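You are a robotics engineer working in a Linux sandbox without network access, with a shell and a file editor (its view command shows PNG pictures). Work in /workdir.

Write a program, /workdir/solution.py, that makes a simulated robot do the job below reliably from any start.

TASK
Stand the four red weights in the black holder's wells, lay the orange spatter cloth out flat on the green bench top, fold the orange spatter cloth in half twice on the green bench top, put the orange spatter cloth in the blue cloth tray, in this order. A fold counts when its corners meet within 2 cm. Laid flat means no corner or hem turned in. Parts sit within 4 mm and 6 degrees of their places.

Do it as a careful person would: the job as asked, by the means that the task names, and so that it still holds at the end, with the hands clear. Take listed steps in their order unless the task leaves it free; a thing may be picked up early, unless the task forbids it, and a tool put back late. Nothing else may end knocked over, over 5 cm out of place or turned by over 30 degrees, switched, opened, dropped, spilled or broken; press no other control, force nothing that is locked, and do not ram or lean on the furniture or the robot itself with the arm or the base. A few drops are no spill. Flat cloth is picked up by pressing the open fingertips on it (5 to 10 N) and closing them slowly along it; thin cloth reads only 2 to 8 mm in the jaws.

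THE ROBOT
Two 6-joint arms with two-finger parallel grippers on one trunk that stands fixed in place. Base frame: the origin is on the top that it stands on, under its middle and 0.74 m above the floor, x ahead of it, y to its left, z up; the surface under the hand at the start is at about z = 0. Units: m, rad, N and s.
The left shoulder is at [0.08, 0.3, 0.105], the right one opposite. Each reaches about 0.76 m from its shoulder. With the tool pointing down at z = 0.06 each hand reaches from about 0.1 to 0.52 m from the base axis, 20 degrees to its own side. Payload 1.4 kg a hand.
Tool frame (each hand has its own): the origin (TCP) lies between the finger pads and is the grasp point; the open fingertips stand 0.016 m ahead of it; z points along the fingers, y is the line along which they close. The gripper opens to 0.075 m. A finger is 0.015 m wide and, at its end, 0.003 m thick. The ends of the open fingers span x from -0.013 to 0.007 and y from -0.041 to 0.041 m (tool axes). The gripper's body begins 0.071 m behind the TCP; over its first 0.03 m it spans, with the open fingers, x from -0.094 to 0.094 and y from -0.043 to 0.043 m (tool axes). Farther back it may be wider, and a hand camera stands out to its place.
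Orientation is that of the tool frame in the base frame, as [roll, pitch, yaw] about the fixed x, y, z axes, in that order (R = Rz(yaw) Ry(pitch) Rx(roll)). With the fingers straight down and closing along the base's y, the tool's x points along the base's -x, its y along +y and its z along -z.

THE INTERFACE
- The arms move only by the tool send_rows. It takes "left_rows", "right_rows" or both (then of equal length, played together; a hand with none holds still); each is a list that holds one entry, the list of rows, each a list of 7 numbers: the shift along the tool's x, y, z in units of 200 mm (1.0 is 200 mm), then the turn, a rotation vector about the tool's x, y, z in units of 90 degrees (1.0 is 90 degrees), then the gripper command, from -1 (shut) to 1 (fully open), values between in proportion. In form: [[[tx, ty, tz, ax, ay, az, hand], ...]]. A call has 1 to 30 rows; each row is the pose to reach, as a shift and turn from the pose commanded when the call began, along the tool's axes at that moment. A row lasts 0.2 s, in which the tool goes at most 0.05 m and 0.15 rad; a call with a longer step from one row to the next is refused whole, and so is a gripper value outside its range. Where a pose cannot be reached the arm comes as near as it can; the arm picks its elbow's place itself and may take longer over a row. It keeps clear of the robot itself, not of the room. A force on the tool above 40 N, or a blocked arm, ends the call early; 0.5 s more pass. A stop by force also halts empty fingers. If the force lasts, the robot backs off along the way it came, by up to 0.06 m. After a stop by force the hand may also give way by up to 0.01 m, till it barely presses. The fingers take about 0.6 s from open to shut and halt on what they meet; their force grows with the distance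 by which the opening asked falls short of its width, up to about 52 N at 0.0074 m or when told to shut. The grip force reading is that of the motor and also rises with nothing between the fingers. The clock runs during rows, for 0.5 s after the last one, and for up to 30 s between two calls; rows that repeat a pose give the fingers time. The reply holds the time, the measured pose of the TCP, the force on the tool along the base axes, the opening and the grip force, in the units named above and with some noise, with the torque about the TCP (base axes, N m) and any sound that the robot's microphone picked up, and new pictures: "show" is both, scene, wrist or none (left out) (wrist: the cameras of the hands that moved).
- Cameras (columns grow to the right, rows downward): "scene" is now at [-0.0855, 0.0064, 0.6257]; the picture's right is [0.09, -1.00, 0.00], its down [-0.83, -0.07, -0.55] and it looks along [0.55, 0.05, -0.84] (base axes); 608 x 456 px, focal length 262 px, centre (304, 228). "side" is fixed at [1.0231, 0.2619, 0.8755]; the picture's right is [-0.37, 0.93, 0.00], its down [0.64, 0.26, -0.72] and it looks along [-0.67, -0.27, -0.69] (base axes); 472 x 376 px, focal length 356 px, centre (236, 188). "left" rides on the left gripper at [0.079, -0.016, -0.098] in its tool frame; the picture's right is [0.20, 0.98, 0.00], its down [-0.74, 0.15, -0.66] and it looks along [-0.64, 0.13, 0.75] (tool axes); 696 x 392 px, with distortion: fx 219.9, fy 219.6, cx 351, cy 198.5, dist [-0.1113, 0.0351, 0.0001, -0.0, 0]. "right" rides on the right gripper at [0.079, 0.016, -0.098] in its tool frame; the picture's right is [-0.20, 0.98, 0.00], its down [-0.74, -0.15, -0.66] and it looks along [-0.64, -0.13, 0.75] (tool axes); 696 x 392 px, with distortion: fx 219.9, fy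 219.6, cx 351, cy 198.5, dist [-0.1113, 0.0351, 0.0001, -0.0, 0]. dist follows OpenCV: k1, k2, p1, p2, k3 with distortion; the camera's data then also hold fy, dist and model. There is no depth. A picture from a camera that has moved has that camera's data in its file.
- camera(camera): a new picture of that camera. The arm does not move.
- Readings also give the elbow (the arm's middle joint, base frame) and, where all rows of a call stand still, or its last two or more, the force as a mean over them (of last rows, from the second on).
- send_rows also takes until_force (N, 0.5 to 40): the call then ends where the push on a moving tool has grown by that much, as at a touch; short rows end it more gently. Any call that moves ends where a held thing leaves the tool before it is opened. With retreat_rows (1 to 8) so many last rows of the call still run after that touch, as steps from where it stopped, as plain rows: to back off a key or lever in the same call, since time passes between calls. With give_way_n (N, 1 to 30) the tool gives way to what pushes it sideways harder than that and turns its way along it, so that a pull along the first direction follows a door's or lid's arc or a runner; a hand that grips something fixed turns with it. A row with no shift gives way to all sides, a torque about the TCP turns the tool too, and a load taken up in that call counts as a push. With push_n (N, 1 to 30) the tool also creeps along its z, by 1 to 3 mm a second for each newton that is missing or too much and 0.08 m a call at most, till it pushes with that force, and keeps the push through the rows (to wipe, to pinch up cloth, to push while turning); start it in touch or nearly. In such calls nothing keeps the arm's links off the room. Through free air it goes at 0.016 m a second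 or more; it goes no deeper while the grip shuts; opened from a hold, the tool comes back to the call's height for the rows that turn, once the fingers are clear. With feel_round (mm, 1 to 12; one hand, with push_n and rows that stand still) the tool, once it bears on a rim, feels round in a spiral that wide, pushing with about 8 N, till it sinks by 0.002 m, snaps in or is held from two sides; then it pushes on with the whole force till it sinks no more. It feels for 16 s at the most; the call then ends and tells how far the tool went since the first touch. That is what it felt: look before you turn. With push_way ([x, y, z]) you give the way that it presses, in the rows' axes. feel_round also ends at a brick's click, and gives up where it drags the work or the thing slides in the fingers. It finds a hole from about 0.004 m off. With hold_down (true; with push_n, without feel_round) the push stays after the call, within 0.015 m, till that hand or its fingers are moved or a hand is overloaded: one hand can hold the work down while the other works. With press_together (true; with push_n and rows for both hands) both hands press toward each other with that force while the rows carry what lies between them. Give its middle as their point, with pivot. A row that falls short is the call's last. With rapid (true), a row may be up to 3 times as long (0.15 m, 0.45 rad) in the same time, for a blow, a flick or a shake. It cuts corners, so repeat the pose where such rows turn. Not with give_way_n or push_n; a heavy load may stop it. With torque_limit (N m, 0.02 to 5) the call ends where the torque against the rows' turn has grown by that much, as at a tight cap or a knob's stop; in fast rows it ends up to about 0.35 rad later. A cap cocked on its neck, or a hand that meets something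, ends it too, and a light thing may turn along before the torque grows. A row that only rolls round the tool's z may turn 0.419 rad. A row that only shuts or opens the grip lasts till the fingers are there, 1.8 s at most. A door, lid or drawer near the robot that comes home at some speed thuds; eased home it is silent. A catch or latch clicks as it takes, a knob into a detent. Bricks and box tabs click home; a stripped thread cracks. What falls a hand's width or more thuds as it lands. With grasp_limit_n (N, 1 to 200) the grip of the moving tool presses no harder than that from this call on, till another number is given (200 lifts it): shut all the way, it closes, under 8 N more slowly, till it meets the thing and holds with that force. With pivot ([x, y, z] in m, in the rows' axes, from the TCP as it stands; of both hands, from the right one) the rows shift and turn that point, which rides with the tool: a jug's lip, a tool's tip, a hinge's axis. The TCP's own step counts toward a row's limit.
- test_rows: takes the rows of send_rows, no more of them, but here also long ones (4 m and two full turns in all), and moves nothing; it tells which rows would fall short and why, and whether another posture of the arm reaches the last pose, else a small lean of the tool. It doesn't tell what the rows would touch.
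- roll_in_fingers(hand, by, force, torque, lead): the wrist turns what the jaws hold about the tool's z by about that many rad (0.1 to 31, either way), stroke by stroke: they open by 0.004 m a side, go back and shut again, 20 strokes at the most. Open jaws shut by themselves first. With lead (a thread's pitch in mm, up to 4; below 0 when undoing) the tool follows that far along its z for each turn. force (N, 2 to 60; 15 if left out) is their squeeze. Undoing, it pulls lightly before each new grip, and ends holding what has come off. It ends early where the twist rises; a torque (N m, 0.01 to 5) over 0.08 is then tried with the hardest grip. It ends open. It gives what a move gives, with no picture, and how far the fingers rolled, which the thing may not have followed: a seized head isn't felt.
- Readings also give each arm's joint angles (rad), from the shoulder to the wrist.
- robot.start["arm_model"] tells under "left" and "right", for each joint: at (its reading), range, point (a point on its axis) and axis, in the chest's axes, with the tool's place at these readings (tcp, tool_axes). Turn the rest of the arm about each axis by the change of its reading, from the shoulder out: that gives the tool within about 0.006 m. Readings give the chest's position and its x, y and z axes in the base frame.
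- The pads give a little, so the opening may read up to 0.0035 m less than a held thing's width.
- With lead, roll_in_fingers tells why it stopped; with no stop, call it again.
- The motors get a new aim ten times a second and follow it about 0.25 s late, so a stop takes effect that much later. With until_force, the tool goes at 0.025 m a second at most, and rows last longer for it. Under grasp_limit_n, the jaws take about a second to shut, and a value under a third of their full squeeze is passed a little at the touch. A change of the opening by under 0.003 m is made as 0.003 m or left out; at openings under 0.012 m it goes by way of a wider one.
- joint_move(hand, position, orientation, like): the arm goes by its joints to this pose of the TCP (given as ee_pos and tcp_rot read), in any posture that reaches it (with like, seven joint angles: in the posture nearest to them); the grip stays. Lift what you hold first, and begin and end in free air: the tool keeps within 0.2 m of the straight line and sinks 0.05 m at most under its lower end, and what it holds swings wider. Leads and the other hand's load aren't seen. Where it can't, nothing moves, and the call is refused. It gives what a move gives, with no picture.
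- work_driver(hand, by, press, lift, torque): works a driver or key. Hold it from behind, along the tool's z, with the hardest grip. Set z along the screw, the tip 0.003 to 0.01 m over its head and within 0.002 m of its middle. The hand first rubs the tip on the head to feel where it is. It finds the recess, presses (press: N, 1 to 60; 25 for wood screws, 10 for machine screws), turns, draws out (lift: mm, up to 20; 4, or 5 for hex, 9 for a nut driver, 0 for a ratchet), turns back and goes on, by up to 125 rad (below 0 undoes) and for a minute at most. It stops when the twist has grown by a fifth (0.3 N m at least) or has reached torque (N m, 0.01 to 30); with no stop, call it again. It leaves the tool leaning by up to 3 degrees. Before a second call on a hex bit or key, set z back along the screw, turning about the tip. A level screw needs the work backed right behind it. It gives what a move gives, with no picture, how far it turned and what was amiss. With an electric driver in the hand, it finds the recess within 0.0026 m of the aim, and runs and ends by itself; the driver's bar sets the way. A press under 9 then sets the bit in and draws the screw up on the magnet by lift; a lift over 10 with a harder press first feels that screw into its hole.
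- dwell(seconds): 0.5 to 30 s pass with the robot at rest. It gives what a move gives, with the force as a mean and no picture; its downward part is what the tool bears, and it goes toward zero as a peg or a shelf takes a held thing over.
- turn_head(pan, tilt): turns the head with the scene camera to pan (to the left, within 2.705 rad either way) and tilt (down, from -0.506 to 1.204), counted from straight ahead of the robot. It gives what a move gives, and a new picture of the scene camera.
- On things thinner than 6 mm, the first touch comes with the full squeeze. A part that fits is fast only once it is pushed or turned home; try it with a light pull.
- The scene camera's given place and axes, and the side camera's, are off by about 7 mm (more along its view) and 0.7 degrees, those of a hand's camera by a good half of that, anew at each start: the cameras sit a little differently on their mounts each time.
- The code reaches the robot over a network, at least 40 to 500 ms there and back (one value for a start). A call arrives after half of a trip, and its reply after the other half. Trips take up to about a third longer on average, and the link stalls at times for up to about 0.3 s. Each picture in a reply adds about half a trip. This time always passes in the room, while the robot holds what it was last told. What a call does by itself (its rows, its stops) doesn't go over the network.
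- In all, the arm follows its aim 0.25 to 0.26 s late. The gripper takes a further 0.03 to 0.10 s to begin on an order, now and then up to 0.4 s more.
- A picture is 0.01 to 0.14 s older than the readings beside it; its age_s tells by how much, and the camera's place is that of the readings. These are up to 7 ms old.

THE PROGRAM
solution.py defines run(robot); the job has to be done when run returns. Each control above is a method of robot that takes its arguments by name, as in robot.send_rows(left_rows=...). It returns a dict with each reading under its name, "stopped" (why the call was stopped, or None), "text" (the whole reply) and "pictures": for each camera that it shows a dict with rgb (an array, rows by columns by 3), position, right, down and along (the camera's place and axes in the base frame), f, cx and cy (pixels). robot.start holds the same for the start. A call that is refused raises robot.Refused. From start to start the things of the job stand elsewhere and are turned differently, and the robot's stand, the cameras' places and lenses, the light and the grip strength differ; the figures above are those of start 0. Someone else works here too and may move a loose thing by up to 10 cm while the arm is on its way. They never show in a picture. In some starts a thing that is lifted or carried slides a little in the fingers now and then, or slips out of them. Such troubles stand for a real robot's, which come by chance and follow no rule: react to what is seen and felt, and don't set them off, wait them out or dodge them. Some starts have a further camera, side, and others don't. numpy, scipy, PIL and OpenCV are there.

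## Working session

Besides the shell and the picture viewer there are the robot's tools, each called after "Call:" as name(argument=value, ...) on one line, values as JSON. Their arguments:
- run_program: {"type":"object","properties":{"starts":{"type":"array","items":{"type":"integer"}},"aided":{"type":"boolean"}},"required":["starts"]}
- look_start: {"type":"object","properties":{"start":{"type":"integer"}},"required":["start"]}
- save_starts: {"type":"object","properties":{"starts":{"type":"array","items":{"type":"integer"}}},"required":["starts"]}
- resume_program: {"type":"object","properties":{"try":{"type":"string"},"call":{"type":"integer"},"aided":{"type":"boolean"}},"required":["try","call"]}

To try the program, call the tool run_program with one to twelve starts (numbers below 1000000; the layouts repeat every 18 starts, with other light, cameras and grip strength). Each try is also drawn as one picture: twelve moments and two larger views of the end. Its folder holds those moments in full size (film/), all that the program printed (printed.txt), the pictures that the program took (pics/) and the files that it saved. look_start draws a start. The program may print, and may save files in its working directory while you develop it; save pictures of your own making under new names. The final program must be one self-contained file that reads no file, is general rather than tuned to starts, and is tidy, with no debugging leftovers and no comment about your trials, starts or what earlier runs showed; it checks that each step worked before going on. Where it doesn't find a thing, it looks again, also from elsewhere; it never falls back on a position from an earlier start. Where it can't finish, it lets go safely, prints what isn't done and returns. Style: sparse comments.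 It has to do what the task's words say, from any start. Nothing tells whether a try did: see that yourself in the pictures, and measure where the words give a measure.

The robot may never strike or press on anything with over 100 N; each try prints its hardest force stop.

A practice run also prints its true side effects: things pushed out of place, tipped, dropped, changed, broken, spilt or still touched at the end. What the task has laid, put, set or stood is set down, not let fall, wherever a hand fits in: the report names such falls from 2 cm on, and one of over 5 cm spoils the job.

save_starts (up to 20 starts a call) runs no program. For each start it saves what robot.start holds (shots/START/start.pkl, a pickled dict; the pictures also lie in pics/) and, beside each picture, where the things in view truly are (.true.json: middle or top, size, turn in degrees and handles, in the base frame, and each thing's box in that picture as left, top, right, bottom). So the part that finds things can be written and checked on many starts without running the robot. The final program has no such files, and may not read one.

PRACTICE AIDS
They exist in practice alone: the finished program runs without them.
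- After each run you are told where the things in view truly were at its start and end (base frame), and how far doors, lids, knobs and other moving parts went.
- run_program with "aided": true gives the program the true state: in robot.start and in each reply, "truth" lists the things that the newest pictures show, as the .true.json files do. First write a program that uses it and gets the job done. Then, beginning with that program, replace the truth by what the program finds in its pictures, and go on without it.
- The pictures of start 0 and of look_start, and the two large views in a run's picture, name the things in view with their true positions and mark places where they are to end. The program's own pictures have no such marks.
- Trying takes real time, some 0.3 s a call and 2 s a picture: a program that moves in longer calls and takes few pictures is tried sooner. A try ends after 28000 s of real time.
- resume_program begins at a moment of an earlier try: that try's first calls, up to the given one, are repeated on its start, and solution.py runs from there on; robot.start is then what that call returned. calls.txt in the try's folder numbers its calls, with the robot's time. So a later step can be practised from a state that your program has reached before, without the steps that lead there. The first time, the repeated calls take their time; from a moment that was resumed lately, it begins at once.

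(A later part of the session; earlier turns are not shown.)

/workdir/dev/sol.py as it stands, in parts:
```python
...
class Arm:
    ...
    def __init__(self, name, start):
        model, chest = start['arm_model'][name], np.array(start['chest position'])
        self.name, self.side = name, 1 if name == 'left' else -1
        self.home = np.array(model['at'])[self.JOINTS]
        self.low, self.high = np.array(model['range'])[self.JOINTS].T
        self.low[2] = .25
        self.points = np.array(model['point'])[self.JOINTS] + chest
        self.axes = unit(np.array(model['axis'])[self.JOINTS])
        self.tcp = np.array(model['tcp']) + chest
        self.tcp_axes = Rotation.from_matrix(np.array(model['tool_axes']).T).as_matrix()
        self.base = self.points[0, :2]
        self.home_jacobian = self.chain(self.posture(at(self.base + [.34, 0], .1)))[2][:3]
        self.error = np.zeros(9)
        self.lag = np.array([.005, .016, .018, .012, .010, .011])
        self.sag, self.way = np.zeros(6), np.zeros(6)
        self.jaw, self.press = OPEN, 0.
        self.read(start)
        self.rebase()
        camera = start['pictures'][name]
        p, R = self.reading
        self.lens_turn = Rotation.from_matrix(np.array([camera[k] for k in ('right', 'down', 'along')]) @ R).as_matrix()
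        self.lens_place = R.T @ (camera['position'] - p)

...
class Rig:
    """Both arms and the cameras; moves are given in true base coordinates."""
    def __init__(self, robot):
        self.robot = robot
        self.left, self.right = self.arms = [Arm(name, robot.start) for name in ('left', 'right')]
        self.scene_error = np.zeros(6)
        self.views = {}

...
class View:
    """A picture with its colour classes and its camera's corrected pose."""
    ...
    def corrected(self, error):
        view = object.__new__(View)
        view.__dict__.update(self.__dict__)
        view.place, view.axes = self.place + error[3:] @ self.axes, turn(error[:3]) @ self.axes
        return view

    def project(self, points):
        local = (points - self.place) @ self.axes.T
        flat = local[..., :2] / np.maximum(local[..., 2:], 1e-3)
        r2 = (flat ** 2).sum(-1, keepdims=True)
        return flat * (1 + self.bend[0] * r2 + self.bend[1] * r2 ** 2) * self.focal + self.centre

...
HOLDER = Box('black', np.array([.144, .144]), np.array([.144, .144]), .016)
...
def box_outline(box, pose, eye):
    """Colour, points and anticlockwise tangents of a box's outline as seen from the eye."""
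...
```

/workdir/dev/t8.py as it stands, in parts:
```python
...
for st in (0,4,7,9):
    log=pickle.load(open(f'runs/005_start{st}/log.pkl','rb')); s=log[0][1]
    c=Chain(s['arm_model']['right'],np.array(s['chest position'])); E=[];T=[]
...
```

```bash
cd /workdir; for d in runs/006_start{0,7,17}; do echo $d; cut -c1-230 $d/dbg.txt; done; grep -h real runs/006*/dbg.txt
```

```text
runs/006_start0
[4 8] fit [-0.0087 -0.0006  0.0136  0.0021  0.0047 -0.0003  0.3103 -0.3607 -0.0022  0.289   0.3668  0.0165] [80, 68, 56, 56]
[10 23] fit [-0.0073 -0.0225  0.0218  0.0099 -0.0082 -0.0465  0.0012  0.004   0.0058  0.2889  0.3665  0.015 ] [48, 39, 44, 58]
[10 23] fit [-0.0163 -0.0309  0.0324 -0.01   -0.0208  0.0144 -0.0004 -0.0014  0.0049  0.3104 -0.3606 -0.0002] [68, 53, 55, 60]
[10 23] [ 0.3103 -0.3607 -0.0022] [0.289  0.3668 0.0165] [{'name': 'blue cloth tray', 'centre': [0.287, 0.364, 0.015], 'size': [0.28, 0.28, 0.03], 'yaw': 91.0, 'tilt': 0, 'foot_top_z': [0.0, 0.03]}]
[10 23] left [ 0.0728 -0.0165 -0.0924] [-0.4169 -1.2919  1.2476  0.5693 -0.4676 -2.6615] [0.0012 0.004  0.0058]
[10 23] right [ 0.0701  0.018  -0.094 ] [-0.9338 -1.7683  1.8547 -0.5718 -1.1923  0.8252] [-0.0004 -0.0014  0.0049]
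[11 29] err [-0.9467 -0.5363 -2.2915]
[13 32] err [0.3622 0.1535 0.4871]
[14 34] press 2 [ 0.1472 -0.1449  0.0181] [ 0.68 -0.1   8.09]
[15 36] press 5 [ 0.1473 -0.1449  0.018 ] [ 0.16 -0.72  9.07]
[16 37] press 8 [ 0.1472 -0.1449  0.0179] [ 0.19 -1.75 11.8 ]
[17 39] err [2.1141 2.7453 3.0343]
[19 44] fit [ 0.3103 -0.3607 -0.0029] [80]
[19 44] fit [0.2891 0.3667 0.0169] [68]
[19 44] real 57
runs/006_start7
[4 7] fit [-0.0174  0.005  -0.0017  0.007   0.0023  0.0049  0.3134 -0.313   0.0025  0.3251  0.3996 -0.1223] [77, 77, 56, 56]
[10 20] fit [-0.0045 -0.0468 -0.0017  0.0636  0.0264  0.03    0.0047  0.006   0.0063  0.3247  0.3991 -0.1239] [44, 38, 37, 60]
[10 20] fit [ 0.0168 -0.0613  0.0061  0.0914 -0.0066  0.0132 -0.0127 -0.0028  0.0139  0.3145 -0.3127  0.001 ] [33, 36, 18, 37]
[10 20] [ 0.3134 -0.313   0.0025] [ 0.3251  0.3996 -0.1223] [{'name': 'blue cloth tray', 'centre': [0.32, 0.396, 0.015], 'size': [0.28, 0.28, 0.03], 'yaw': 83.0, 'tilt': 0, 'foot_top_z': [0.0, 0.03]}]
[10 20] left [ 0.0697 -0.02   -0.097 ] [-0.2599 -2.6837 -0.0999  3.6416  1.5105  1.7164] [0.0047 0.006  0.0063]
[10 20] right [ 0.0726  0.0169 -0.0889] [ 0.9597 -3.5109  0.347   5.234  -0.3753  0.7569] [-0.0127 -0.0028  0.0139]
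[11 26] err [-2.8689 -2.0018 -2.2034]
[13 28] err [ 0.8316 -0.2093 -0.3677]
[14 30] press 2 [ 0.1471 -0.1449  0.0233] [ 0.17  0.48 10.85]
[15 31] press 5 [ 0.1469 -0.1451  0.0229] [ 0.33  0.48 13.56]
[16 33] press 8 [ 0.1467 -0.1452  0.0228] [ 1.38  0.77 16.89]
[17 34] err [3.176  2.5258 3.7122]
[19 39] fit [ 0.3133 -0.3129 -0.0004] [78]
[19 39] fit [ 0.325   0.3997 -0.1235] [78]
[19 39] real 56
runs/006_start17
[4 8] fit [-0.0122  0.0074  0.0202 -0.0011  0.0097 -0.0191  0.3132 -0.3129 -0.0117  0.3928  0.3837 -0.4779] [78, 77, 45, 54]
[10 22] fit [-0.0207 -0.0344  0.0392  0.0166 -0.0309 -0.0695  0.001   0.0055  0.0033  0.3927  0.3832 -0.4805] [50, 24, 29, 62]
[10 22] fit [-0.0144 -0.0538  0.0037  0.0438  0.025   0.0034 -0.0027 -0.004   0.0075  0.3135 -0.3125 -0.0097] [45, 51, 54, 43]
[10 22] [ 0.3132 -0.3129 -0.0117] [ 0.3928  0.3837 -0.4779] [{'name': 'blue cloth tray', 'centre': [0.389, 0.381, 0.015], 'size': [0.28, 0.28, 0.03], 'yaw': 62.0, 'tilt': 0, 'foot_top_z': [0.0, 0.03]}]
[10 22] left [ 0.0783 -0.0156 -0.0959] [-1.1883 -1.9705  2.2474  0.9498 -1.7703 -3.9819] [0.001  0.0055 0.0033]
[10 22] right [ 0.0777  0.0198 -0.0992] [-0.8245 -3.0852  0.21    2.5094  1.4323  0.1939] [-0.0027 -0.004   0.0075]
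[11 28] err [-2.9746 -0.711  -1.2101]
[13 30] err [-0.4848 -0.2092  0.1273]
[14 32] press 2 [ 0.1471 -0.1455  0.0173] [-0.26  0.22  4.93]
[15 34] press 5 [ 0.1472 -0.1456  0.017 ] [-0.02  0.57  7.62]
[16 35] press 8 [ 0.1473 -0.1456  0.0167] [ 0.55 -0.65 11.05]
[17 36] err [2.3773 2.4155 2.789 ]
[19 42] fit [ 0.3131 -0.3125 -0.0074] [75]
[19 42] fit [ 0.3929  0.3835 -0.4783] [76]
[19 42] real 59
[19 44] real 57
[25 53] real 83
[14 28] real 43
[18 39] real 58
[19 42] real 59
[18 44] real 62
[18 44] real 64
[19 39] real 56
```

```bash
cd /workdir; for d in runs/006_start{1,10}; do echo $d; grep -E 'fit|left|right' $d/dbg.txt | cut -c1-200; done; cat > dev/off.py <<'E'
from sol import *
import sol,pickle,glob,os,sys
np.set_printoptions(suppress=True,linewidth=200,precision=4)
class Log:
    def __init__(s,d):
        L=pickle.load(open(d+'/log.pkl','rb')); s.start=L['start']; s.log=L['log']
        class R: start=L['start']
        s.rig=Rig(R)
    def pics(s,name):
        return [i for i,e in enumerate(s.log) if name in e['reply'].get('pictures',{})]
    def view(s,i,name,raw=False):
        e=s.log[i]
        if name in('scene','side'):
            v=View(e['reply']['pictures'][name]); return v if raw or name=='side' else v.corrected(e['scene_error'])
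        a=getattr(s.rig,name); a.q=e['arms'][name]['q']
        if not raw:
            for k in('error','lens_place','lens_turn'): setattr(a,k,e['arms'][name][k])
        return View(e['reply']['pictures'][name],a)
    def truth(s,word,i=None):
        T=s.start['truth'] if i is None else s.log[i]['reply'].get('truth',[])
        return [t for t in T if word in t['name']]
def draw(v,outs,sc=1,flip=None):
    im=cv2.resize(v.rgb,None,fx=sc,fy=sc,interpolation=cv2.INTER_CUBIC) if sc!=1 else v.rgb.copy()
    for o in outs:
        for u in v.project(o if isinstance(o,np.ndarray) else o[1]):
            if np.abs(u).max()<5000: cv2.circle(im,tuple(np.round((u+.5)*sc-.5).astype(int)),1,(255,255,0),-1)
    return im[::-1,::-1].copy() if (hasattr(v,'q') if flip is None else flip) else im
def sheet(ims,cols,name='a',sc=1):
    if sc!=1: ims=[cv2.resize(i,None,fx=sc,fy=sc,interpolation=cv2.INTER_AREA) for i in ims]
    H=max(i.shape[0] for i in ims);W=max(i.shape[1] for i in ims)
    M=np.zeros(((len(ims)+cols-1)//cols*H,cols*W,3),np.uint8)
    for k,i in enumerate(ims): M[k//cols*H:k//cols*H+i.shape[0],k%cols*W:k%cols*W+i.shape[1]]=i
    cv2.imwrite(f'/workdir/view/{name}.png',M[:,:,::-1])
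def label(im,t):
    im=np.ascontiguousarray(im); cv2.putText(im,str(t),(4,16),0,.55,(255,255,0),1,cv2.LINE_AA); return im
E
cat > dev/t10.py <<'E'
from off import *
ims=[]
for st in (7,10,1):
    L=Log(f'runs/006_start{st}'); y=L.truth('bench')[0]['top'][1]
    for i in L.pics('right')[1:5]:
        v=L.view(i,'right',True); im=draw(v,[box_outline(HOLDER,np.array([.31,y-.36,0]),v.place)])
        m=(v.masks['green']|v.masks['black'])[::-1,::-1]; im[~m]=im[~m]//2+np.array([100,0,100],'u1')
        ims.append(im)
sheet(ims,4,sc=.65)
E
python3 dev/t10.py
```

```text
runs/006_start1
[4 7] fit [ 0.0051 -0.001   0.0029  0.0018  0.0082  0.0095  0.3122 -0.3124 -0.0056  0.2652  0.3547  0.026 ] [79, 58, 56, 55]
[10 20] fit [ 0.0012 -0.0122  0.0125  0.0077  0.0175  0.018   0.0004  0.0012  0.0021  0.2652  0.3546  0.0259] [41, 39, 39, 44]
[12 25] fit [ 0.0051 -0.0006  0.0026  0.0022  0.0081  0.0092  0.3128 -0.3124 -0.003   0.2654  0.3548  0.025 ] [80, 58, 57, 56]
[18 36] fit [ 0.0032 -0.0196  0.0174  0.01    0.0176  0.0185  0.0008  0.0015  0.0034  0.2654  0.3547  0.0251] [40, 38, 34, 44]
[18 36] fit [-0.0055 -0.0087  0.0248 -0.0375 -0.0463  0.0275 -0.0014 -0.0066 -0.0107  0.3129 -0.3118 -0.0017] [32, 53, 49, 25]
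[18 36] left [ 0.0709 -0.0104 -0.0937] [ 0.1829 -1.1203  0.9969  0.5742  1.0063  1.0597] [0.0008 0.0015 0.0034]
[18 36] right [ 0.0833  0.0214 -0.1051] [-0.3179 -0.4958  1.4226 -2.1489 -2.6537  1.5743] [-0.0014 -0.0066 -0.0107]
[25 53] fit [ 0.3128 -0.3125 -0.0036] [78]
[25 53] fit [0.2654 0.3548 0.0248] [58]
runs/006_start10
[4 7] fit [-0.0161  0.0019 -0.0104 -0.0008  0.0102 -0.0124  0.3148 -0.3141 -0.0011  0.2969  0.4917 -0.2189] [80, 50, 55, 56]
[10 20] fit [-0.0206 -0.0347 -0.0198  0.0934  0.0034 -0.0584  0.0055  0.01    0.0039  0.2964  0.4908 -0.2236] [48, 37, 28, 62]
[10 20] fit [ 0.024  -0.0422  0.0151 -0.0143 -0.0327  0.029  -0.0088 -0.003   0.0168  0.3156 -0.3138 -0.0035] [40, 52, 17, 37]
[10 20] left [ 0.0718 -0.0128 -0.096 ] [-1.1783 -1.9875 -1.1364  5.3515  0.1948 -3.3456] [0.0055 0.01   0.0039]
[10 20] right [ 0.0674  0.0142 -0.0815] [ 1.3776 -2.4163  0.8656 -0.8187 -1.8713  1.6601] [-0.0088 -0.003   0.0168]
[14 28] STOPPED stopped in row 4 (right hand): the force on the tool passed its limit at 40 N (the readings are from after the stop); the commanded pose is now the measured one
<run_path>.Stopped: stopped in row 4 (right hand): the force on the tool passed its limit at 40 N (the readings are from after the stop); the commanded pose is now the measured one
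```

View /workdir/view/a.png

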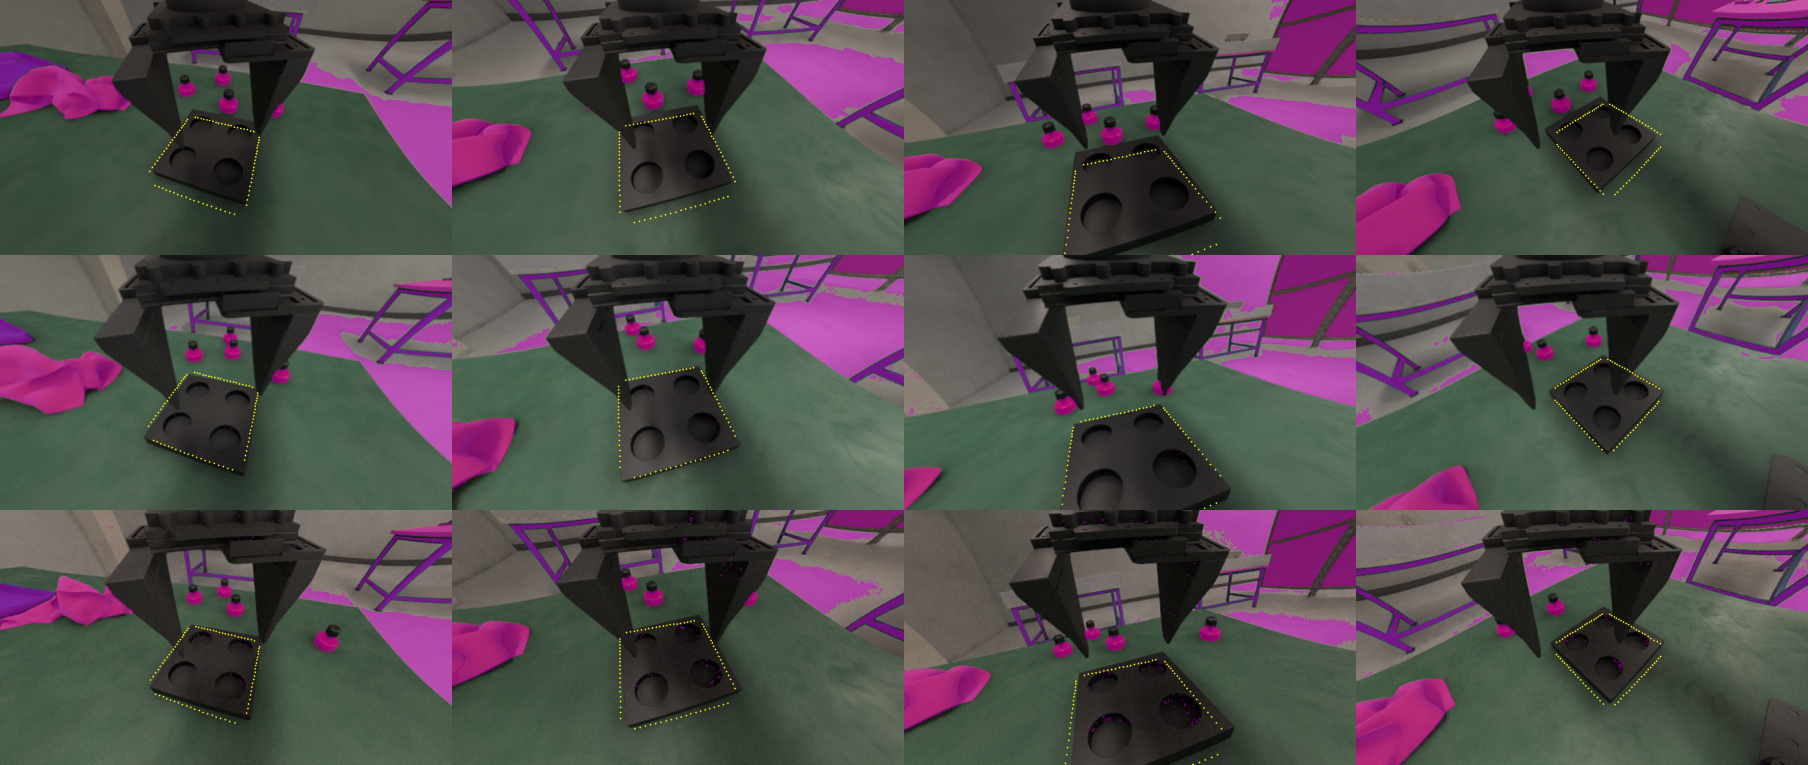

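```bash
cd /workdir && cat src/1_core.py
```

```text
"""Stands the weights in the holder, then spreads the cloth, folds it twice and lays it in the tray."""
import itertools
from collections import namedtuple

import cv2
import numpy as np
from scipy.ndimage import map_coordinates
from scipy.optimize import least_squares
from scipy.spatial.transform import Rotation

UP = np.array([0., 0., 1.])
TIP = .016
OPEN = .075


class Unfinished(Exception):
    pass


# ---------------------------------------------------------------- geometry

def turn(vector):
    return cv2.Rodrigues(np.asarray(vector, float))[0]


def turn_of(R):
    return Rotation.from_matrix(R).as_rotvec()


def norm(v):
    return np.linalg.norm(v, axis=-1)


def unit(v):
    return v / np.maximum(norm(v), 1e-12)[..., None]


def bearing(v):
    return np.arctan2(v[1], v[0])


def towards(angle):
    return np.array([np.cos(angle), np.sin(angle)])


def across(v):
    return np.stack([-v[..., 1], v[..., 0]], -1)


def wrap(angle):
    return (angle + np.pi) % (2 * np.pi) - np.pi


def at(xy, z):
    return np.array([xy[0], xy[1], z])


def tool(heading, lean=0., roll=0.):
    """Fingers down, leaning towards the heading and closing across it, then rolled about themselves."""
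    return turn(UP * heading) @ turn([0, -lean, 0]) @ np.diag([-1., 1., -1.]) @ turn(-UP * roll)


def gap_to_path(points, a, b):
    share = np.clip((points - a) @ (b - a) / max((b - a) @ (b - a), 1e-9), 0, 1)
    return norm(points - a - share[:, None] * (b - a)).min(initial=1.)


# ---------------------------------------------------------------- arms

Step = namedtuple('Step', 'p R jaw press rows pace', defaults=(None, None, None, None, 1, .04))


class Arm:
    """Kinematics of one arm, with the calibrated difference between its readings and the truth."""
    JOINTS = [0, 1, 3, 4, 5, 6]
    STIFFNESS = np.array([80., 80., 80., 20., 10., 10.])

    def __init__(self, name, start):
        model, chest = start['arm_model'][name], np.array(start['chest position'])
        self.name, self.side = name, 1 if name == 'left' else -1
        self.home = np.array(model['at'])[self.JOINTS]
        self.low, self.high = np.array(model['range'])[self.JOINTS].T
        self.low[2] = .25
        self.points = np.array(model['point'])[self.JOINTS] + chest
        self.axes = unit(np.array(model['axis'])[self.JOINTS])
        self.tcp = np.array(model['tcp']) + chest
        self.tcp_axes = Rotation.from_matrix(np.array(model['tool_axes']).T).as_matrix()
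        self.base = self.points[0, :2]
        self.home_jacobian = self.chain(self.posture(at(self.base + [.34, 0], .1)))[2][:3]
        self.error = np.zeros(9)
        self.lag = np.array([.005, .016, .018, .012, .010, .011])
        self.sag, self.way = np.zeros(6), np.zeros(6)
        self.jaw, self.press = OPEN, 0.
        self.read(start)
        self.rebase()
        camera = start['pictures'][name]
        p, R = self.reading
        self.lens_turn = Rotation.from_matrix(np.array([camera[k] for k in ('right', 'down', 'along')]) @ R).as_matrix()
        self.lens_place = R.T @ (camera['position'] - p)

    def posture(self, p):
        return np.array([bearing(p[:2] - self.base) * self.axes[0, 2], .4, 1.45, 1.2, 1.57, 0.])

    def chain(self, q):
        R, t, points, axes = np.eye(3), np.zeros(3), [], []
        for axis, point, angle in zip(self.axes, self.points, q - self.home):
            points.append(R @ point + t)
            axes.append(R @ axis)
            Q = turn(axis * angle)
            t, R = t + R @ (point - Q @ point), R @ Q
        p, axes = R @ self.tcp + t, np.array(axes)
        return p, R @ self.tcp_axes, np.vstack([np.cross(axes, p - np.array(points)).T, axes.T])

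    def true(self, q, error=None):
        error = self.error if error is None else error
        p, R, J = self.chain(q + error[:6])
        return p + error[6:9] - self.home_jacobian @ error[:6], R, J

    def solve(self, p, R, q=None, margin=.07, model=None):
        """Joint readings that put the tool at a pose, or as near as they can, and the miss."""
        q = self.posture(p) if q is None else q
        low, high = self.low + margin, self.high - margin
        for _ in range(25):
            now, axes, J = (model or self.true)(q)
            miss = np.r_[p - now, .1 * turn_of(R @ axes.T)]
            if norm(miss) < 5e-5:
                break
            J[3:] *= .1
            pull = J.T @ miss
            J[:, ((q <= low) & (pull < 0)) | ((q >= high) & (pull > 0))] = 0
            change = J.T @ np.linalg.solve(J @ J.T + 2e-5 * np.eye(6), miss)
            q = np.clip(q + change / max(1., 2 * np.abs(change).max()), low, high)
            if norm(change) < 1e-4:
                break
        return q, norm(miss)

    def reaches(self, p, R):
        return self.solve(p, R)[1] < 5e-4

    def heading(self, p):
        return bearing(p[:2] - self.base)

    def least_lean(self, points, heading=None, start=0., roll=0.):
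        for lean in np.arange(start, 1.9, .07):
            if all(self.reaches(p, tool(self.heading(p) if heading is None else heading, lean, roll)) for p in points):
                return lean
        return None

    def read(self, reply):
        self.reading = (np.array(reply[self.name + '_ee_pos']),
                        Rotation.from_euler('xyz', reply[self.name + '_tcp_rot']).as_matrix())
        angles = np.array(reply[self.name + '_joint angles'])[self.JOINTS]
        self.q = self.solve(*self.reading, angles, -.1, self.chain)[0]
        self.width = reply[self.name + '_width']
        self.force = np.array(reply.get(self.name + '_mean force', reply[self.name + '_contact_force']))

    def rebase(self):
        self.aim, self.goal_q, self.press = self.reading, self.q, 0.

    @property
    def pose(self):
        return self.true(self.q)[:2]

    @property
    def goal(self):
        return self.true(self.goal_q)[:2]

    def command(self, p, R, press):
        """The pose to ask for, so that the soft joints come to rest at p, R and press down."""
        q = self.solve(p, R, self.goal_q, .03)[0]
        self.way = np.clip(self.way + (q - self.goal_q) / .003, -1, 1)
        self.goal_q, self.press = q, press
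        bend = -press * self.chain(q)[2][2] / self.STIFFNESS
        return self.chain(np.clip(q + self.sag + self.lag * self.way + bend, self.low, self.high))[:2]

    def learn(self, rate):
        miss = np.clip(self.goal_q - self.q, -.025, .025)
        self.sag = np.clip(self.sag + rate * miss, -.06, .06)
        self.lag = np.clip(self.lag + .15 * miss * self.way, .002, .03)


class Rig:
    """Both arms and the cameras; moves are given in true base coordinates."""

    def __init__(self, robot):
        self.robot = robot
        self.left, self.right = self.arms = [Arm(name, robot.start) for name in ('left', 'right')]
        self.scene_error = np.zeros(6)
        self.views = {}

    def call(self, name, **arguments):
        reply = getattr(self.robot, name)(**arguments)
        for arm in self.arms:
            if arm.name + '_ee_pos' in reply:
                arm.read(reply)
        self.views = {arm: View(reply['pictures'][arm.name], arm) for arm in self.arms
                      if arm.name in reply.get('pictures', {})}
        return reply

    def look(self, arm=None):
        picture = self.call('camera', camera=arm.name if arm else 'scene')['pictures']
        return self.views[arm] if arm else View(picture['scene']).corrected(self.scene_error)

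    def anchor(self, arm, p, R):
        """A move by the joints, after which the commanded pose is known again."""
        q = arm.solve(p, R)[0]
        aim = arm.chain(q)[:2]
        self.call('joint_move', hand=arm.name, position=aim[0].tolist(),
                  orientation=Rotation.from_matrix(aim[1]).as_euler('xyz').tolist(),
                  like=np.insert(q, 2, 0.).tolist())
        arm.aim, arm.goal_q, arm.press = aim, q, 0.

    def move(self, plans, look=False, rest=1, learn=.15):
        """Plays one list of steps for each arm, together."""
        tracks = {arm: [] for arm in plans}
        for steps in zip(*plans.values()):
            legs, count = [], 1
            for arm, step in zip(plans, steps):
                p, R = arm.goal
                shift = np.zeros(3) if step.p is None else step.p - p
                twist = np.zeros(3) if step.R is None else turn_of(step.R @ R.T)
                legs.append((arm, step, p, R, shift, twist, arm.jaw, arm.press))
                count = max(count, step.rows, int(np.ceil(max(norm(shift) / step.pace, norm(twist) / .12))))
            for arm, step, p, R, shift, twist, jaw, press in legs:
                arm.jaw = jaw if step.jaw is None else step.jaw
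                end = press if step.press is None else step.press
                for share in np.arange(1, count + 1) / count:
                    pose = arm.command(p + share * shift, turn(share * twist) @ R, press + share * (end - press))
                    tracks[arm].append((*pose, jaw + share * (arm.jaw - jaw) if step.rows > 1 else arm.jaw))
        self.play(tracks, look, rest)
        for arm in plans:
            if learn and not arm.press:
                arm.learn(learn)

    def go(self, arm, *steps, **options):
        self.move({arm: steps}, **options)
        return self.views.get(arm)

    def play(self, tracks, look, rest):
        rows, last = [], [arm.aim for arm in tracks]
        for row in zip(*tracks.values()):
            twists = [turn_of(new[1] @ old[1].T) for old, new in zip(last, row)]
            parts = int(max(max(norm(new[0] - old[0]) / .049, norm(twist) / .148)
                            for old, new, twist in zip(last, row, twists))) + 1
            rows += [[(old[0] + share * (new[0] - old[0]), turn(share * twist) @ old[1], new[2])
                      for old, new, twist in zip(last, row, twists)] for share in np.arange(1, parts + 1) / parts]
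            last = row
        rows += rows[-1:] * rest
        while rows:
            count = 1
            while count < min(30, len(rows)) and all(
                    norm(turn_of(arm.aim[1].T @ row[1])) < 2.9 for arm, row in zip(tracks, rows[count])):
                count += 1
            batch, rows, arguments = rows[:count], rows[count:], {}
            for i, arm in enumerate(tracks):
                p, R = arm.aim
                arguments[arm.name + '_rows'] = [[
                    [*(R.T @ (row[i][0] - p) / .2).tolist(), *(turn_of(R.T @ row[i][1]) / (np.pi / 2)).tolist(),
                     float(np.clip(2 * row[i][2] / OPEN - 1, -1, 1))] for row in batch]]
            reply = self.call('send_rows', show='wrist' if look and not rows else 'none', **arguments)
            for i, arm in enumerate(tracks):
                arm.aim = batch[-1][i][:2]
            if reply['stopped']:
                for arm in tracks:
                    arm.rebase()
                raise Stopped(reply['stopped'])

    def settle(self, arm, within=.0015, look=False):
        for _ in range(2):
            if norm(arm.pose[0] - arm.goal[0]) < within:
                break
            miss = np.clip(arm.goal_q - arm.q, -.03, .03)
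            back = (miss * arm.way < 0) & (np.abs(miss) > .003)
            arm.sag = arm.sag + np.where(back, 0, miss)
            arm.way = np.where(back, np.sign(miss), arm.way)
            self.go(arm, Step(), rest=1, learn=0)
        return self.look(arm) if look else None

    def park_step(self, arm, heading=1.45):
        heading *= arm.side
        return Step(at(arm.base + .28 * towards(heading), .14), tool(heading, .2), press=0.)

    def route(self, arm, p, R, height=.13):
        """Steps that rise, swing round the arm's base at a safe height and come down to a pose."""
        now, axes = arm.goal
        steps = []
        for share in (0, .25, .5, .75, 1):
            heading = arm.heading(now) + share * wrap(arm.heading(p) - arm.heading(now))
            reach = norm(now[:2] - arm.base) * (1 - share) + norm(p[:2] - arm.base) * share
            point = at(arm.base + reach * towards(heading), max(height, now[2] + share * (p[2] - now[2])))
            ends = [turn(UP * (heading - arm.heading(x))) @ Q for x, Q in ((now, axes), (p, R))]
            rolls = [arm.solve(x, Q)[0][5] for x, Q in ((now, axes), (p, R))]
            spin = -arm.axes[5] @ arm.tcp_axes[:, 2] * (rolls[0] - rolls[1])
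            twist = turn_of(ends[1] @ turn(-UP * spin) @ ends[0].T)
            Q = turn(share * twist) @ ends[0] @ turn(UP * spin * share)
            for lean in np.arange(0, .8, .1):
                leant = turn(lean * at(-across(towards(heading)), 0)) @ Q
                if arm.reaches(point, leant):
                    Q = leant
                    break
            steps.append(Step(point, Q, press=0.))
        return steps + [Step(p, R)]

    def park(self, *arms, heading=1.45):
        self.move({arm: self.route(arm, *self.park_step(arm, heading)[:2]) for arm in arms}, rest=0, learn=0)


class Stopped(Exception):
    pass
```

```bash
cd /workdir && cat src/2_vision.py src/3_setup.py
```

```text
# ---------------------------------------------------------------- pictures

class View:
    """A picture with its colour classes and its camera's corrected pose."""

    def __init__(self, picture, arm=None):
        self.rgb = picture['rgb']
        self.focal = np.array([picture['f'], picture.get('fy', picture['f'])])
        self.centre = np.array([picture['cx'], picture['cy']]) - .5
        self.bend = picture.get('dist', (0., 0.))[:2]
        if arm:
            self.q = arm.q
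            self.mount(arm)
        else:
            self.place = np.array(picture['position'])
            self.axes = Rotation.from_matrix([picture[k] for k in ('right', 'down', 'along')]).as_matrix()
        r, g, b = cv2.GaussianBlur(self.rgb.astype(np.float32), (0, 0), .7).transpose(2, 0, 1)
        warm, cold = (r - g) / (r + g + 10), (b - g) / (b + g + 10)
        self.light = (r + g + b) / 3
        self.masks = {'green': (warm < -.08) & (cold < .08), 'blue': (warm < -.1) & (cold > .12),
                      'red': (warm > .35) & (cold > -.17), 'orange': (warm > .14) & (cold < -.17),
                      'grey': (np.abs(warm) < .1) & (np.abs(cold) < .17)}
        self.masks['black'] = self.masks['grey'] & (self.light < 130)
        self.contrast = {'blue': g - b, 'red': g - r, 'orange': g - r, 'grey': g - r, 'black': g - r}

    def mount(self, arm, error=None):
        self.hand = p, R = arm.true(self.q, error)[:2]
        self.place, self.axes = p + R @ arm.lens_place, arm.lens_turn @ R.T

    def corrected(self, error):
        view = object.__new__(View)
        view.__dict__.update(self.__dict__)
        view.place, view.axes = self.place + error[3:] @ self.axes, turn(error[:3]) @ self.axes
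        return view

    def project(self, points):
        local = (points - self.place) @ self.axes.T
        flat = local[..., :2] / np.maximum(local[..., 2:], 1e-3)
        r2 = (flat ** 2).sum(-1, keepdims=True)
        return flat * (1 + self.bend[0] * r2 + self.bend[1] * r2 ** 2) * self.focal + self.centre

    def rays(self, pixels):
        flat = seen = (pixels - self.centre) / self.focal
        for _ in range(10):
            r2 = (flat ** 2).sum(-1, keepdims=True)
            flat = seen / (1 + self.bend[0] * r2 + self.bend[1] * r2 ** 2)
        return np.concatenate([flat, np.ones_like(flat[..., :1])], -1) @ self.axes

    def on_level(self, pixels, z=0.):
        rays = self.rays(pixels)
        return (self.place + rays * (z - self.place[2]) / np.minimum(rays[..., 2:], -1e-3))[..., :2]

    def blobs(self, colour, least):
        count, labels, stats, _ = cv2.connectedComponentsWithStats(self.masks[colour].astype(np.uint8))
        return [np.argwhere(labels == k)[:, ::-1] for k in range(1, count) if stats[k, cv2.CC_STAT_AREA] >= least]


class Chart:
    """A picture seen from above, on one level."""

    def __init__(self, view, low, high, cell, z=0.):
        self.view, self.low, self.cell = view, np.array(low), cell
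        x, y = (np.arange(a, b, cell) for a, b in zip(low, high))
        points = np.stack(np.broadcast_arrays(x[None], y[:, None], z), -1)
        self.pixels = np.clip(view.project(points), -9999, 9999).astype(np.float32)

    def __getitem__(self, colour):
        return cv2.remap(self.view.masks[colour].astype(np.float32), self.pixels, None, cv2.INTER_LINEAR)

    def points(self, cells):
        return self.low + self.cell * np.asarray(cells)

    def cells(self, points):
        return (points - self.low) / self.cell


def sample(image, pixels):
    return map_coordinates(image.astype(np.float32), [pixels[..., 1], pixels[..., 0]], order=1)


Box = namedtuple('Box', 'colour top foot height')
HOLDER = Box('black', np.array([.144, .144]), np.array([.144, .144]), .016)
TRAY = Box('blue', np.array([.28, .28]), np.array([.276, .276]), .029)
PLATE = Box('grey', np.array([.072, .2]), np.array([.072, .2]), .002)
WELL_PITCH, WELL_FLOOR = .073, .007
DISC_RADIUS, DISC_HEIGHT, KNOB_HEIGHT, KNOB_WIDTH = .0198, .0146, .037, .02


def box_outline(box, pose, eye):
    """Colour, points and anticlockwise tangents of a box's outline as seen from the eye."""
    points, tangents = [], []
    for k in range(4):
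        out = towards(pose[2] + k * np.pi / 2)
        beyond = (eye[:2] - pose[:2]) @ out - box.top[k % 2] / 2
        shows_foot = beyond * box.height / (eye[2] - box.height) > (box.top - box.foot)[k % 2] / 2
        size, z = (box.foot, 0.) if shows_foot else (box.top, box.height)
        along = np.linspace(-.42, .42, 20)[:, None] * size[1 - k % 2] * across(out)
        points.append(np.c_[pose[:2] + out * size[k % 2] / 2 + along, np.full(20, z)])
        tangents.append(np.tile(at(across(out), 0), (20, 1)))
    return box.colour, np.vstack(points), np.vstack(tangents)


def disc_outline(foot, eye, axes=np.eye(3)):
    angles = bearing(axes.T @ (eye - foot)) + np.r_[np.linspace(-1.3, 1.3, 15), -2.05, -1.85, 1.85, 2.05]
    rim = towards(angles).T
    points = np.c_[DISC_RADIUS * rim, np.r_[np.zeros(15), np.full(4, DISC_HEIGHT)]]
    return 'red', foot + points @ axes.T, np.c_[across(rim), np.zeros(19)] @ axes.T


def outline_pixels(view, outline):
    pixels = view.project(outline[1])
    return pixels, across(unit(view.project(outline[1] + 1e-4 * outline[2]) - pixels))


def borders(view, colour):
    return view.masks[colour], ~view.masks['red'] if colour == 'red' else view.masks['green']


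def best_shift(view, outline, reach):
    pixels, normals = outline_pixels(view, outline)
    steps = np.arange(-reach, reach + 1, 2)
    shifts = np.array(list(itertools.product(steps, steps)))
    inside, outside = borders(view, outline[0])
    score = sum((sample(inside, pixels + shifts[:, None] - d * normals)
                 * sample(outside, pixels + shifts[:, None] + d * normals)).sum(1) for d in (4, 8))
    return shifts[np.argmax(score - .05 * norm(shifts))]


def find_edges(view, outline, reach, shift=0):
    pixels, normals = outline_pixels(view, outline)
    pixels = pixels + shift
    steps = np.arange(-reach - 3, reach + 3.01, .5)
    lines = pixels[:, None] + steps[None, :, None] * normals[:, None]
    inside, outside = (sample(mask, lines) > .7 for mask in borders(view, outline[0]))
    profile = sample(view.contrast[outline[0]], lines)
    slope = profile[:, 2:] - profile[:, :-2]
    valid = slope[:, 5:-5] * inside[:, :-12] * outside[:, 12:]
    near = valid.argmax(1)[:, None] + 5 + np.arange(-4, 5)
    weight = np.maximum(np.take_along_axis(slope, near, 1), 0) ** 2 + 1e-9
    offset = (weight * steps[1:-1][near]).sum(1) / weight.sum(1)
    limits = np.array(view.rgb.shape[1::-1]) - 1
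    seen = ((lines[:, [0, -1]] > 0) & (lines[:, [0, -1]] < limits)).all((1, 2))
    return pixels + offset[:, None] * normals, normals, seen & (valid.max(1) > 2)


def fit_outlines(sights, guess, spread, reaches, search=0):
    """Fits the numbers that sights(x) turns into (view, outline) pairs; also counts each outline's matches."""
    x = guess = np.array(guess, float)
    for reach in reaches:
        found = [find_edges(view, outline, reach, best_shift(view, outline, search) if search else 0)
                 for view, outline in sights(x)]
        search, soft = 0, max(.4, reach / 3)

        def misses(x):
            return [((view.project(outline[1]) - pixels) * normals).sum(1)[good]
                    for (view, outline), (pixels, normals, good) in zip(sights(x), found)]

        def cost(z):
            miss = np.concatenate(misses(guess + z * spread))
            return np.r_[np.sign(miss) * soft * np.sqrt(np.log1p((miss / (soft * stretch)) ** 2)) * stretch, .6 * z]

        for stretch in (10, 1) if reach > 6 else (1,):
            x = guess + spread * least_squares(cost, (x - guess) / spread, max_nfev=8).x
    return x, [int((np.abs(miss) < 1.2).sum()) for miss in misses(x)]


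def find_box(view, box):
    """Rough pose of a square thing on the bench, or None."""
    chart = Chart(view, (-.05, -.85), (.8, .85), .005, box.height / 2)
    inside, green = chart[box.colour], chart['green']
    half, best = box.top[0] / 2, (0, None)
    steps = np.arange(-int(1.6 * half / chart.cell), int(1.6 * half / chart.cell) + 1) * chart.cell
    for yaw in np.arange(-np.pi / 4, np.pi / 4, .07):
        x, y = np.meshgrid(steps, steps)
        out = np.maximum(np.abs(x * np.cos(yaw) + y * np.sin(yaw)), np.abs(y * np.cos(yaw) - x * np.sin(yaw))) - half
        core, ring = (out < 0) * 1., ((out > .002) & (out < .022)) * 1.
        filled = cv2.filter2D(inside, -1, core / core.sum()) - 2 * cv2.filter2D(green, -1, core / core.sum())
        score = np.maximum(filled, 0) * cv2.filter2D(green, -1, ring / ring.sum())
        if score.max() > best[0]:
            best = score.max(), np.r_[chart.points(np.unravel_index(score.argmax(), score.shape)[::-1]), yaw]
    return best[1] if best[0] > .15 else None


def find_fingertip(view, expected):
    """The pixel of a fingertip that stands out against a plain ground, or None."""
    x, y = np.round(expected).astype(int) - 26
    patch = cv2.GaussianBlur(view.rgb[y:y + 56, x:x + 52].astype(np.float32), (0, 0), .8)
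    ground = np.median(patch[:8].reshape(-1, 3), 0)
    apart = norm(patch - ground)
    finger = np.median(patch[-8:][apart[-8:] >= np.percentile(apart[-8:], 80)], 0)
    if norm(ground - finger) < 30 or finger.mean() > min(ground.max(), 110):
        return None
    colour = patch / (patch.sum(2, keepdims=True) + 30)
    ends = [c / (c.sum() + 30) for c in (ground, finger)]
    share = (colour - ends[0]) @ (ends[1] - ends[0]) / norm(ends[1] - ends[0]) ** 2
    mask = cv2.resize(np.minimum(share + .25, (patch - ground) @ (finger - ground) / norm(finger - ground) ** 2),
                      None, fx=4, fy=4, interpolation=cv2.INTER_CUBIC) > .55
    count, labels, stats, _ = cv2.connectedComponentsWithStats(mask.astype(np.uint8))
    if count < 2:
        return None
    rows, columns = np.nonzero(labels == 1 + stats[1:, cv2.CC_STAT_AREA].argmax())
    top = rows.min()
    if top < 16 or top > 170 or not (16 < (rows == top + 16).sum() < 48 and (rows == top + 48).sum() < 85):
        return None
    return np.array([x + (columns[rows < top + 6].mean() - 1.5) / 4, y + (top - 1.5) / 4])


# ---------------------------------------------------------------- calibration and survey

FINGERTIPS = np.array([[.004, -.039, TIP], [.004, .039, TIP]])


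class Bench:
    """Where the holder and the tray stand, and the calibration that rests on them."""

    def __init__(self, rig):
        self.rig = rig
        self.holder = self.tray = None

    def calibrate(self):
        rig = self.rig
        for arm in rig.arms:
            p = arm.pose[0]
            rig.anchor(arm, at(p, .14), tool(arm.heading(p), .2))
        for heading, tilt in ((1.45, 1.), (1.1, .9), (1.7, 1.1)):
            rig.park(*rig.arms, heading=heading)
            view = View(rig.call('turn_head', pan=0., tilt=tilt)['pictures']['scene'])
            if self.calibrate_scene(view) and self.calibrate_arms():
                return
        raise Unfinished('the holder and the tray could not be measured')

    def calibrate_scene(self, view):
        rough = find_box(view, HOLDER), find_box(view, TRAY)
        if rough[0] is None or rough[1] is None:
            return False

        def sights(x):
            seen = view.corrected(x[:6])
            boxes = [(HOLDER, x[6:9]), (TRAY, x[9:])] + [(PLATE, at(arm.base, 0)) for arm in self.rig.arms]
            return [(seen, box_outline(box, pose, view.place)) for box, pose in boxes]

        spread = np.r_[[.012] * 3, .007, .007, .012, [.03, .03, .1] * 2]
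        x, counts = fit_outlines(sights, np.r_[np.zeros(6), rough[0], rough[1]], spread, (8, 4, 2))
        self.rig.scene_error, self.holder, self.tray = x[:6], x[6:9], x[9:]
        return min(counts[:2]) >= 25

    def calibrate_arms(self):
        rig = self.rig
        targets = {rig.left: (TRAY, self.tray), rig.right: (HOLDER, self.holder)}
        views = {arm: [rig.look(arm)] for arm in rig.arms}
        for back, aside, z, lean, swivel in ((.04, -.03, .12, .1, .7), (.03, 0, .1, 0., 0.), (.01, 0, .1, .45, 0.),
                                             (.04, .08, .12, .1, -.8)):
            plans = {}
            for arm, (_, pose) in targets.items():
                out = unit(pose[:2] - arm.base)
                reach = np.clip(norm(pose[:2] - arm.base) - back, .19, .33)
                p = at(arm.base + reach * out - arm.side * aside * across(out), z)
                R = tool(arm.heading(p), lean, -arm.side * swivel)
                plans[arm] = rig.route(arm, p, R) if len(views[arm]) == 1 else [Step(p, R)]
            rig.move(plans, look=True, rest=2, learn=.3)
            for arm in rig.arms:
                views[arm].append(rig.views[arm])
        return all([self.calibrate_lens(arm, views[arm]) and self.calibrate_joints(arm, views[arm][1:], *targets[arm])
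                    for arm in rig.arms])

    @staticmethod
    def calibrate_lens(arm, views):
        view = views[0]
        view.mount(arm)
        tips = view.hand[0] + FINGERTIPS @ view.hand[1].T
        found = [[pixel for pixel in (find_fingertip(v, expected) for v in views) if pixel is not None]
                 for expected in view.project(tips)]
        if not all(found):
            return False
        pixels = np.array([np.median(f, 0) for f in found])
        shift = least_squares(lambda x: np.r_[(view.project(tips - x) - pixels).ravel(), 120 * x], np.zeros(3)).x
        arm.lens_place = arm.lens_place + view.hand[1].T @ shift
        return True

    @staticmethod
    def calibrate_joints(arm, views, box, pose):
        eyes = []
        for view in views:
            view.mount(arm)
            eyes.append(view.place)

        def sights(x):
            for view, eye in zip(views, eyes):
                view.mount(arm, x[:9])
                yield view, box_outline(box, x[9:], eye)

        spread = np.r_[.012, .01, .01, .06, .04, .04, [.004] * 3, .0012, .0012, .004]
        x, counts = fit_outlines(sights, np.r_[np.zeros(9), pose], spread, (14, 8, 4, 2), search=40)
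        if sorted(counts)[1] < 18:
            return False
        arm.error = x[:9]
        return True

    def survey(self):
        """A scene picture, in which the holder and the tray are found anew if they have moved."""
        view = self.rig.look()
        self.holder, self.tray = (self.follow(view, box, pose) for box, pose in ((HOLDER, self.holder), (TRAY, self.tray)))
        return view

    @staticmethod
    def follow(view, box, pose):
        def fit(guess):
            return fit_outlines(lambda x: [(view, box_outline(box, x, view.place))], guess, np.array([.01, .01, .05]), (4, 2))

        x, count = fit(pose)
        if count[0] >= 40:
            return x if norm(x[:2] - pose[:2]) > .003 else pose
        rough = find_box(view, box)
        if rough is not None:
            x, again = fit(rough)
            if again[0] > max(25, count[0] + 10):
                return x
        return pose

    @property
    def wells(self):
        corners = np.array([[1, 1], [1, -1], [-1, 1], [-1, -1]]) * WELL_PITCH / 2
        return self.holder[:2] + corners @ turn(UP * self.holder[2])[:2, :2].T
```

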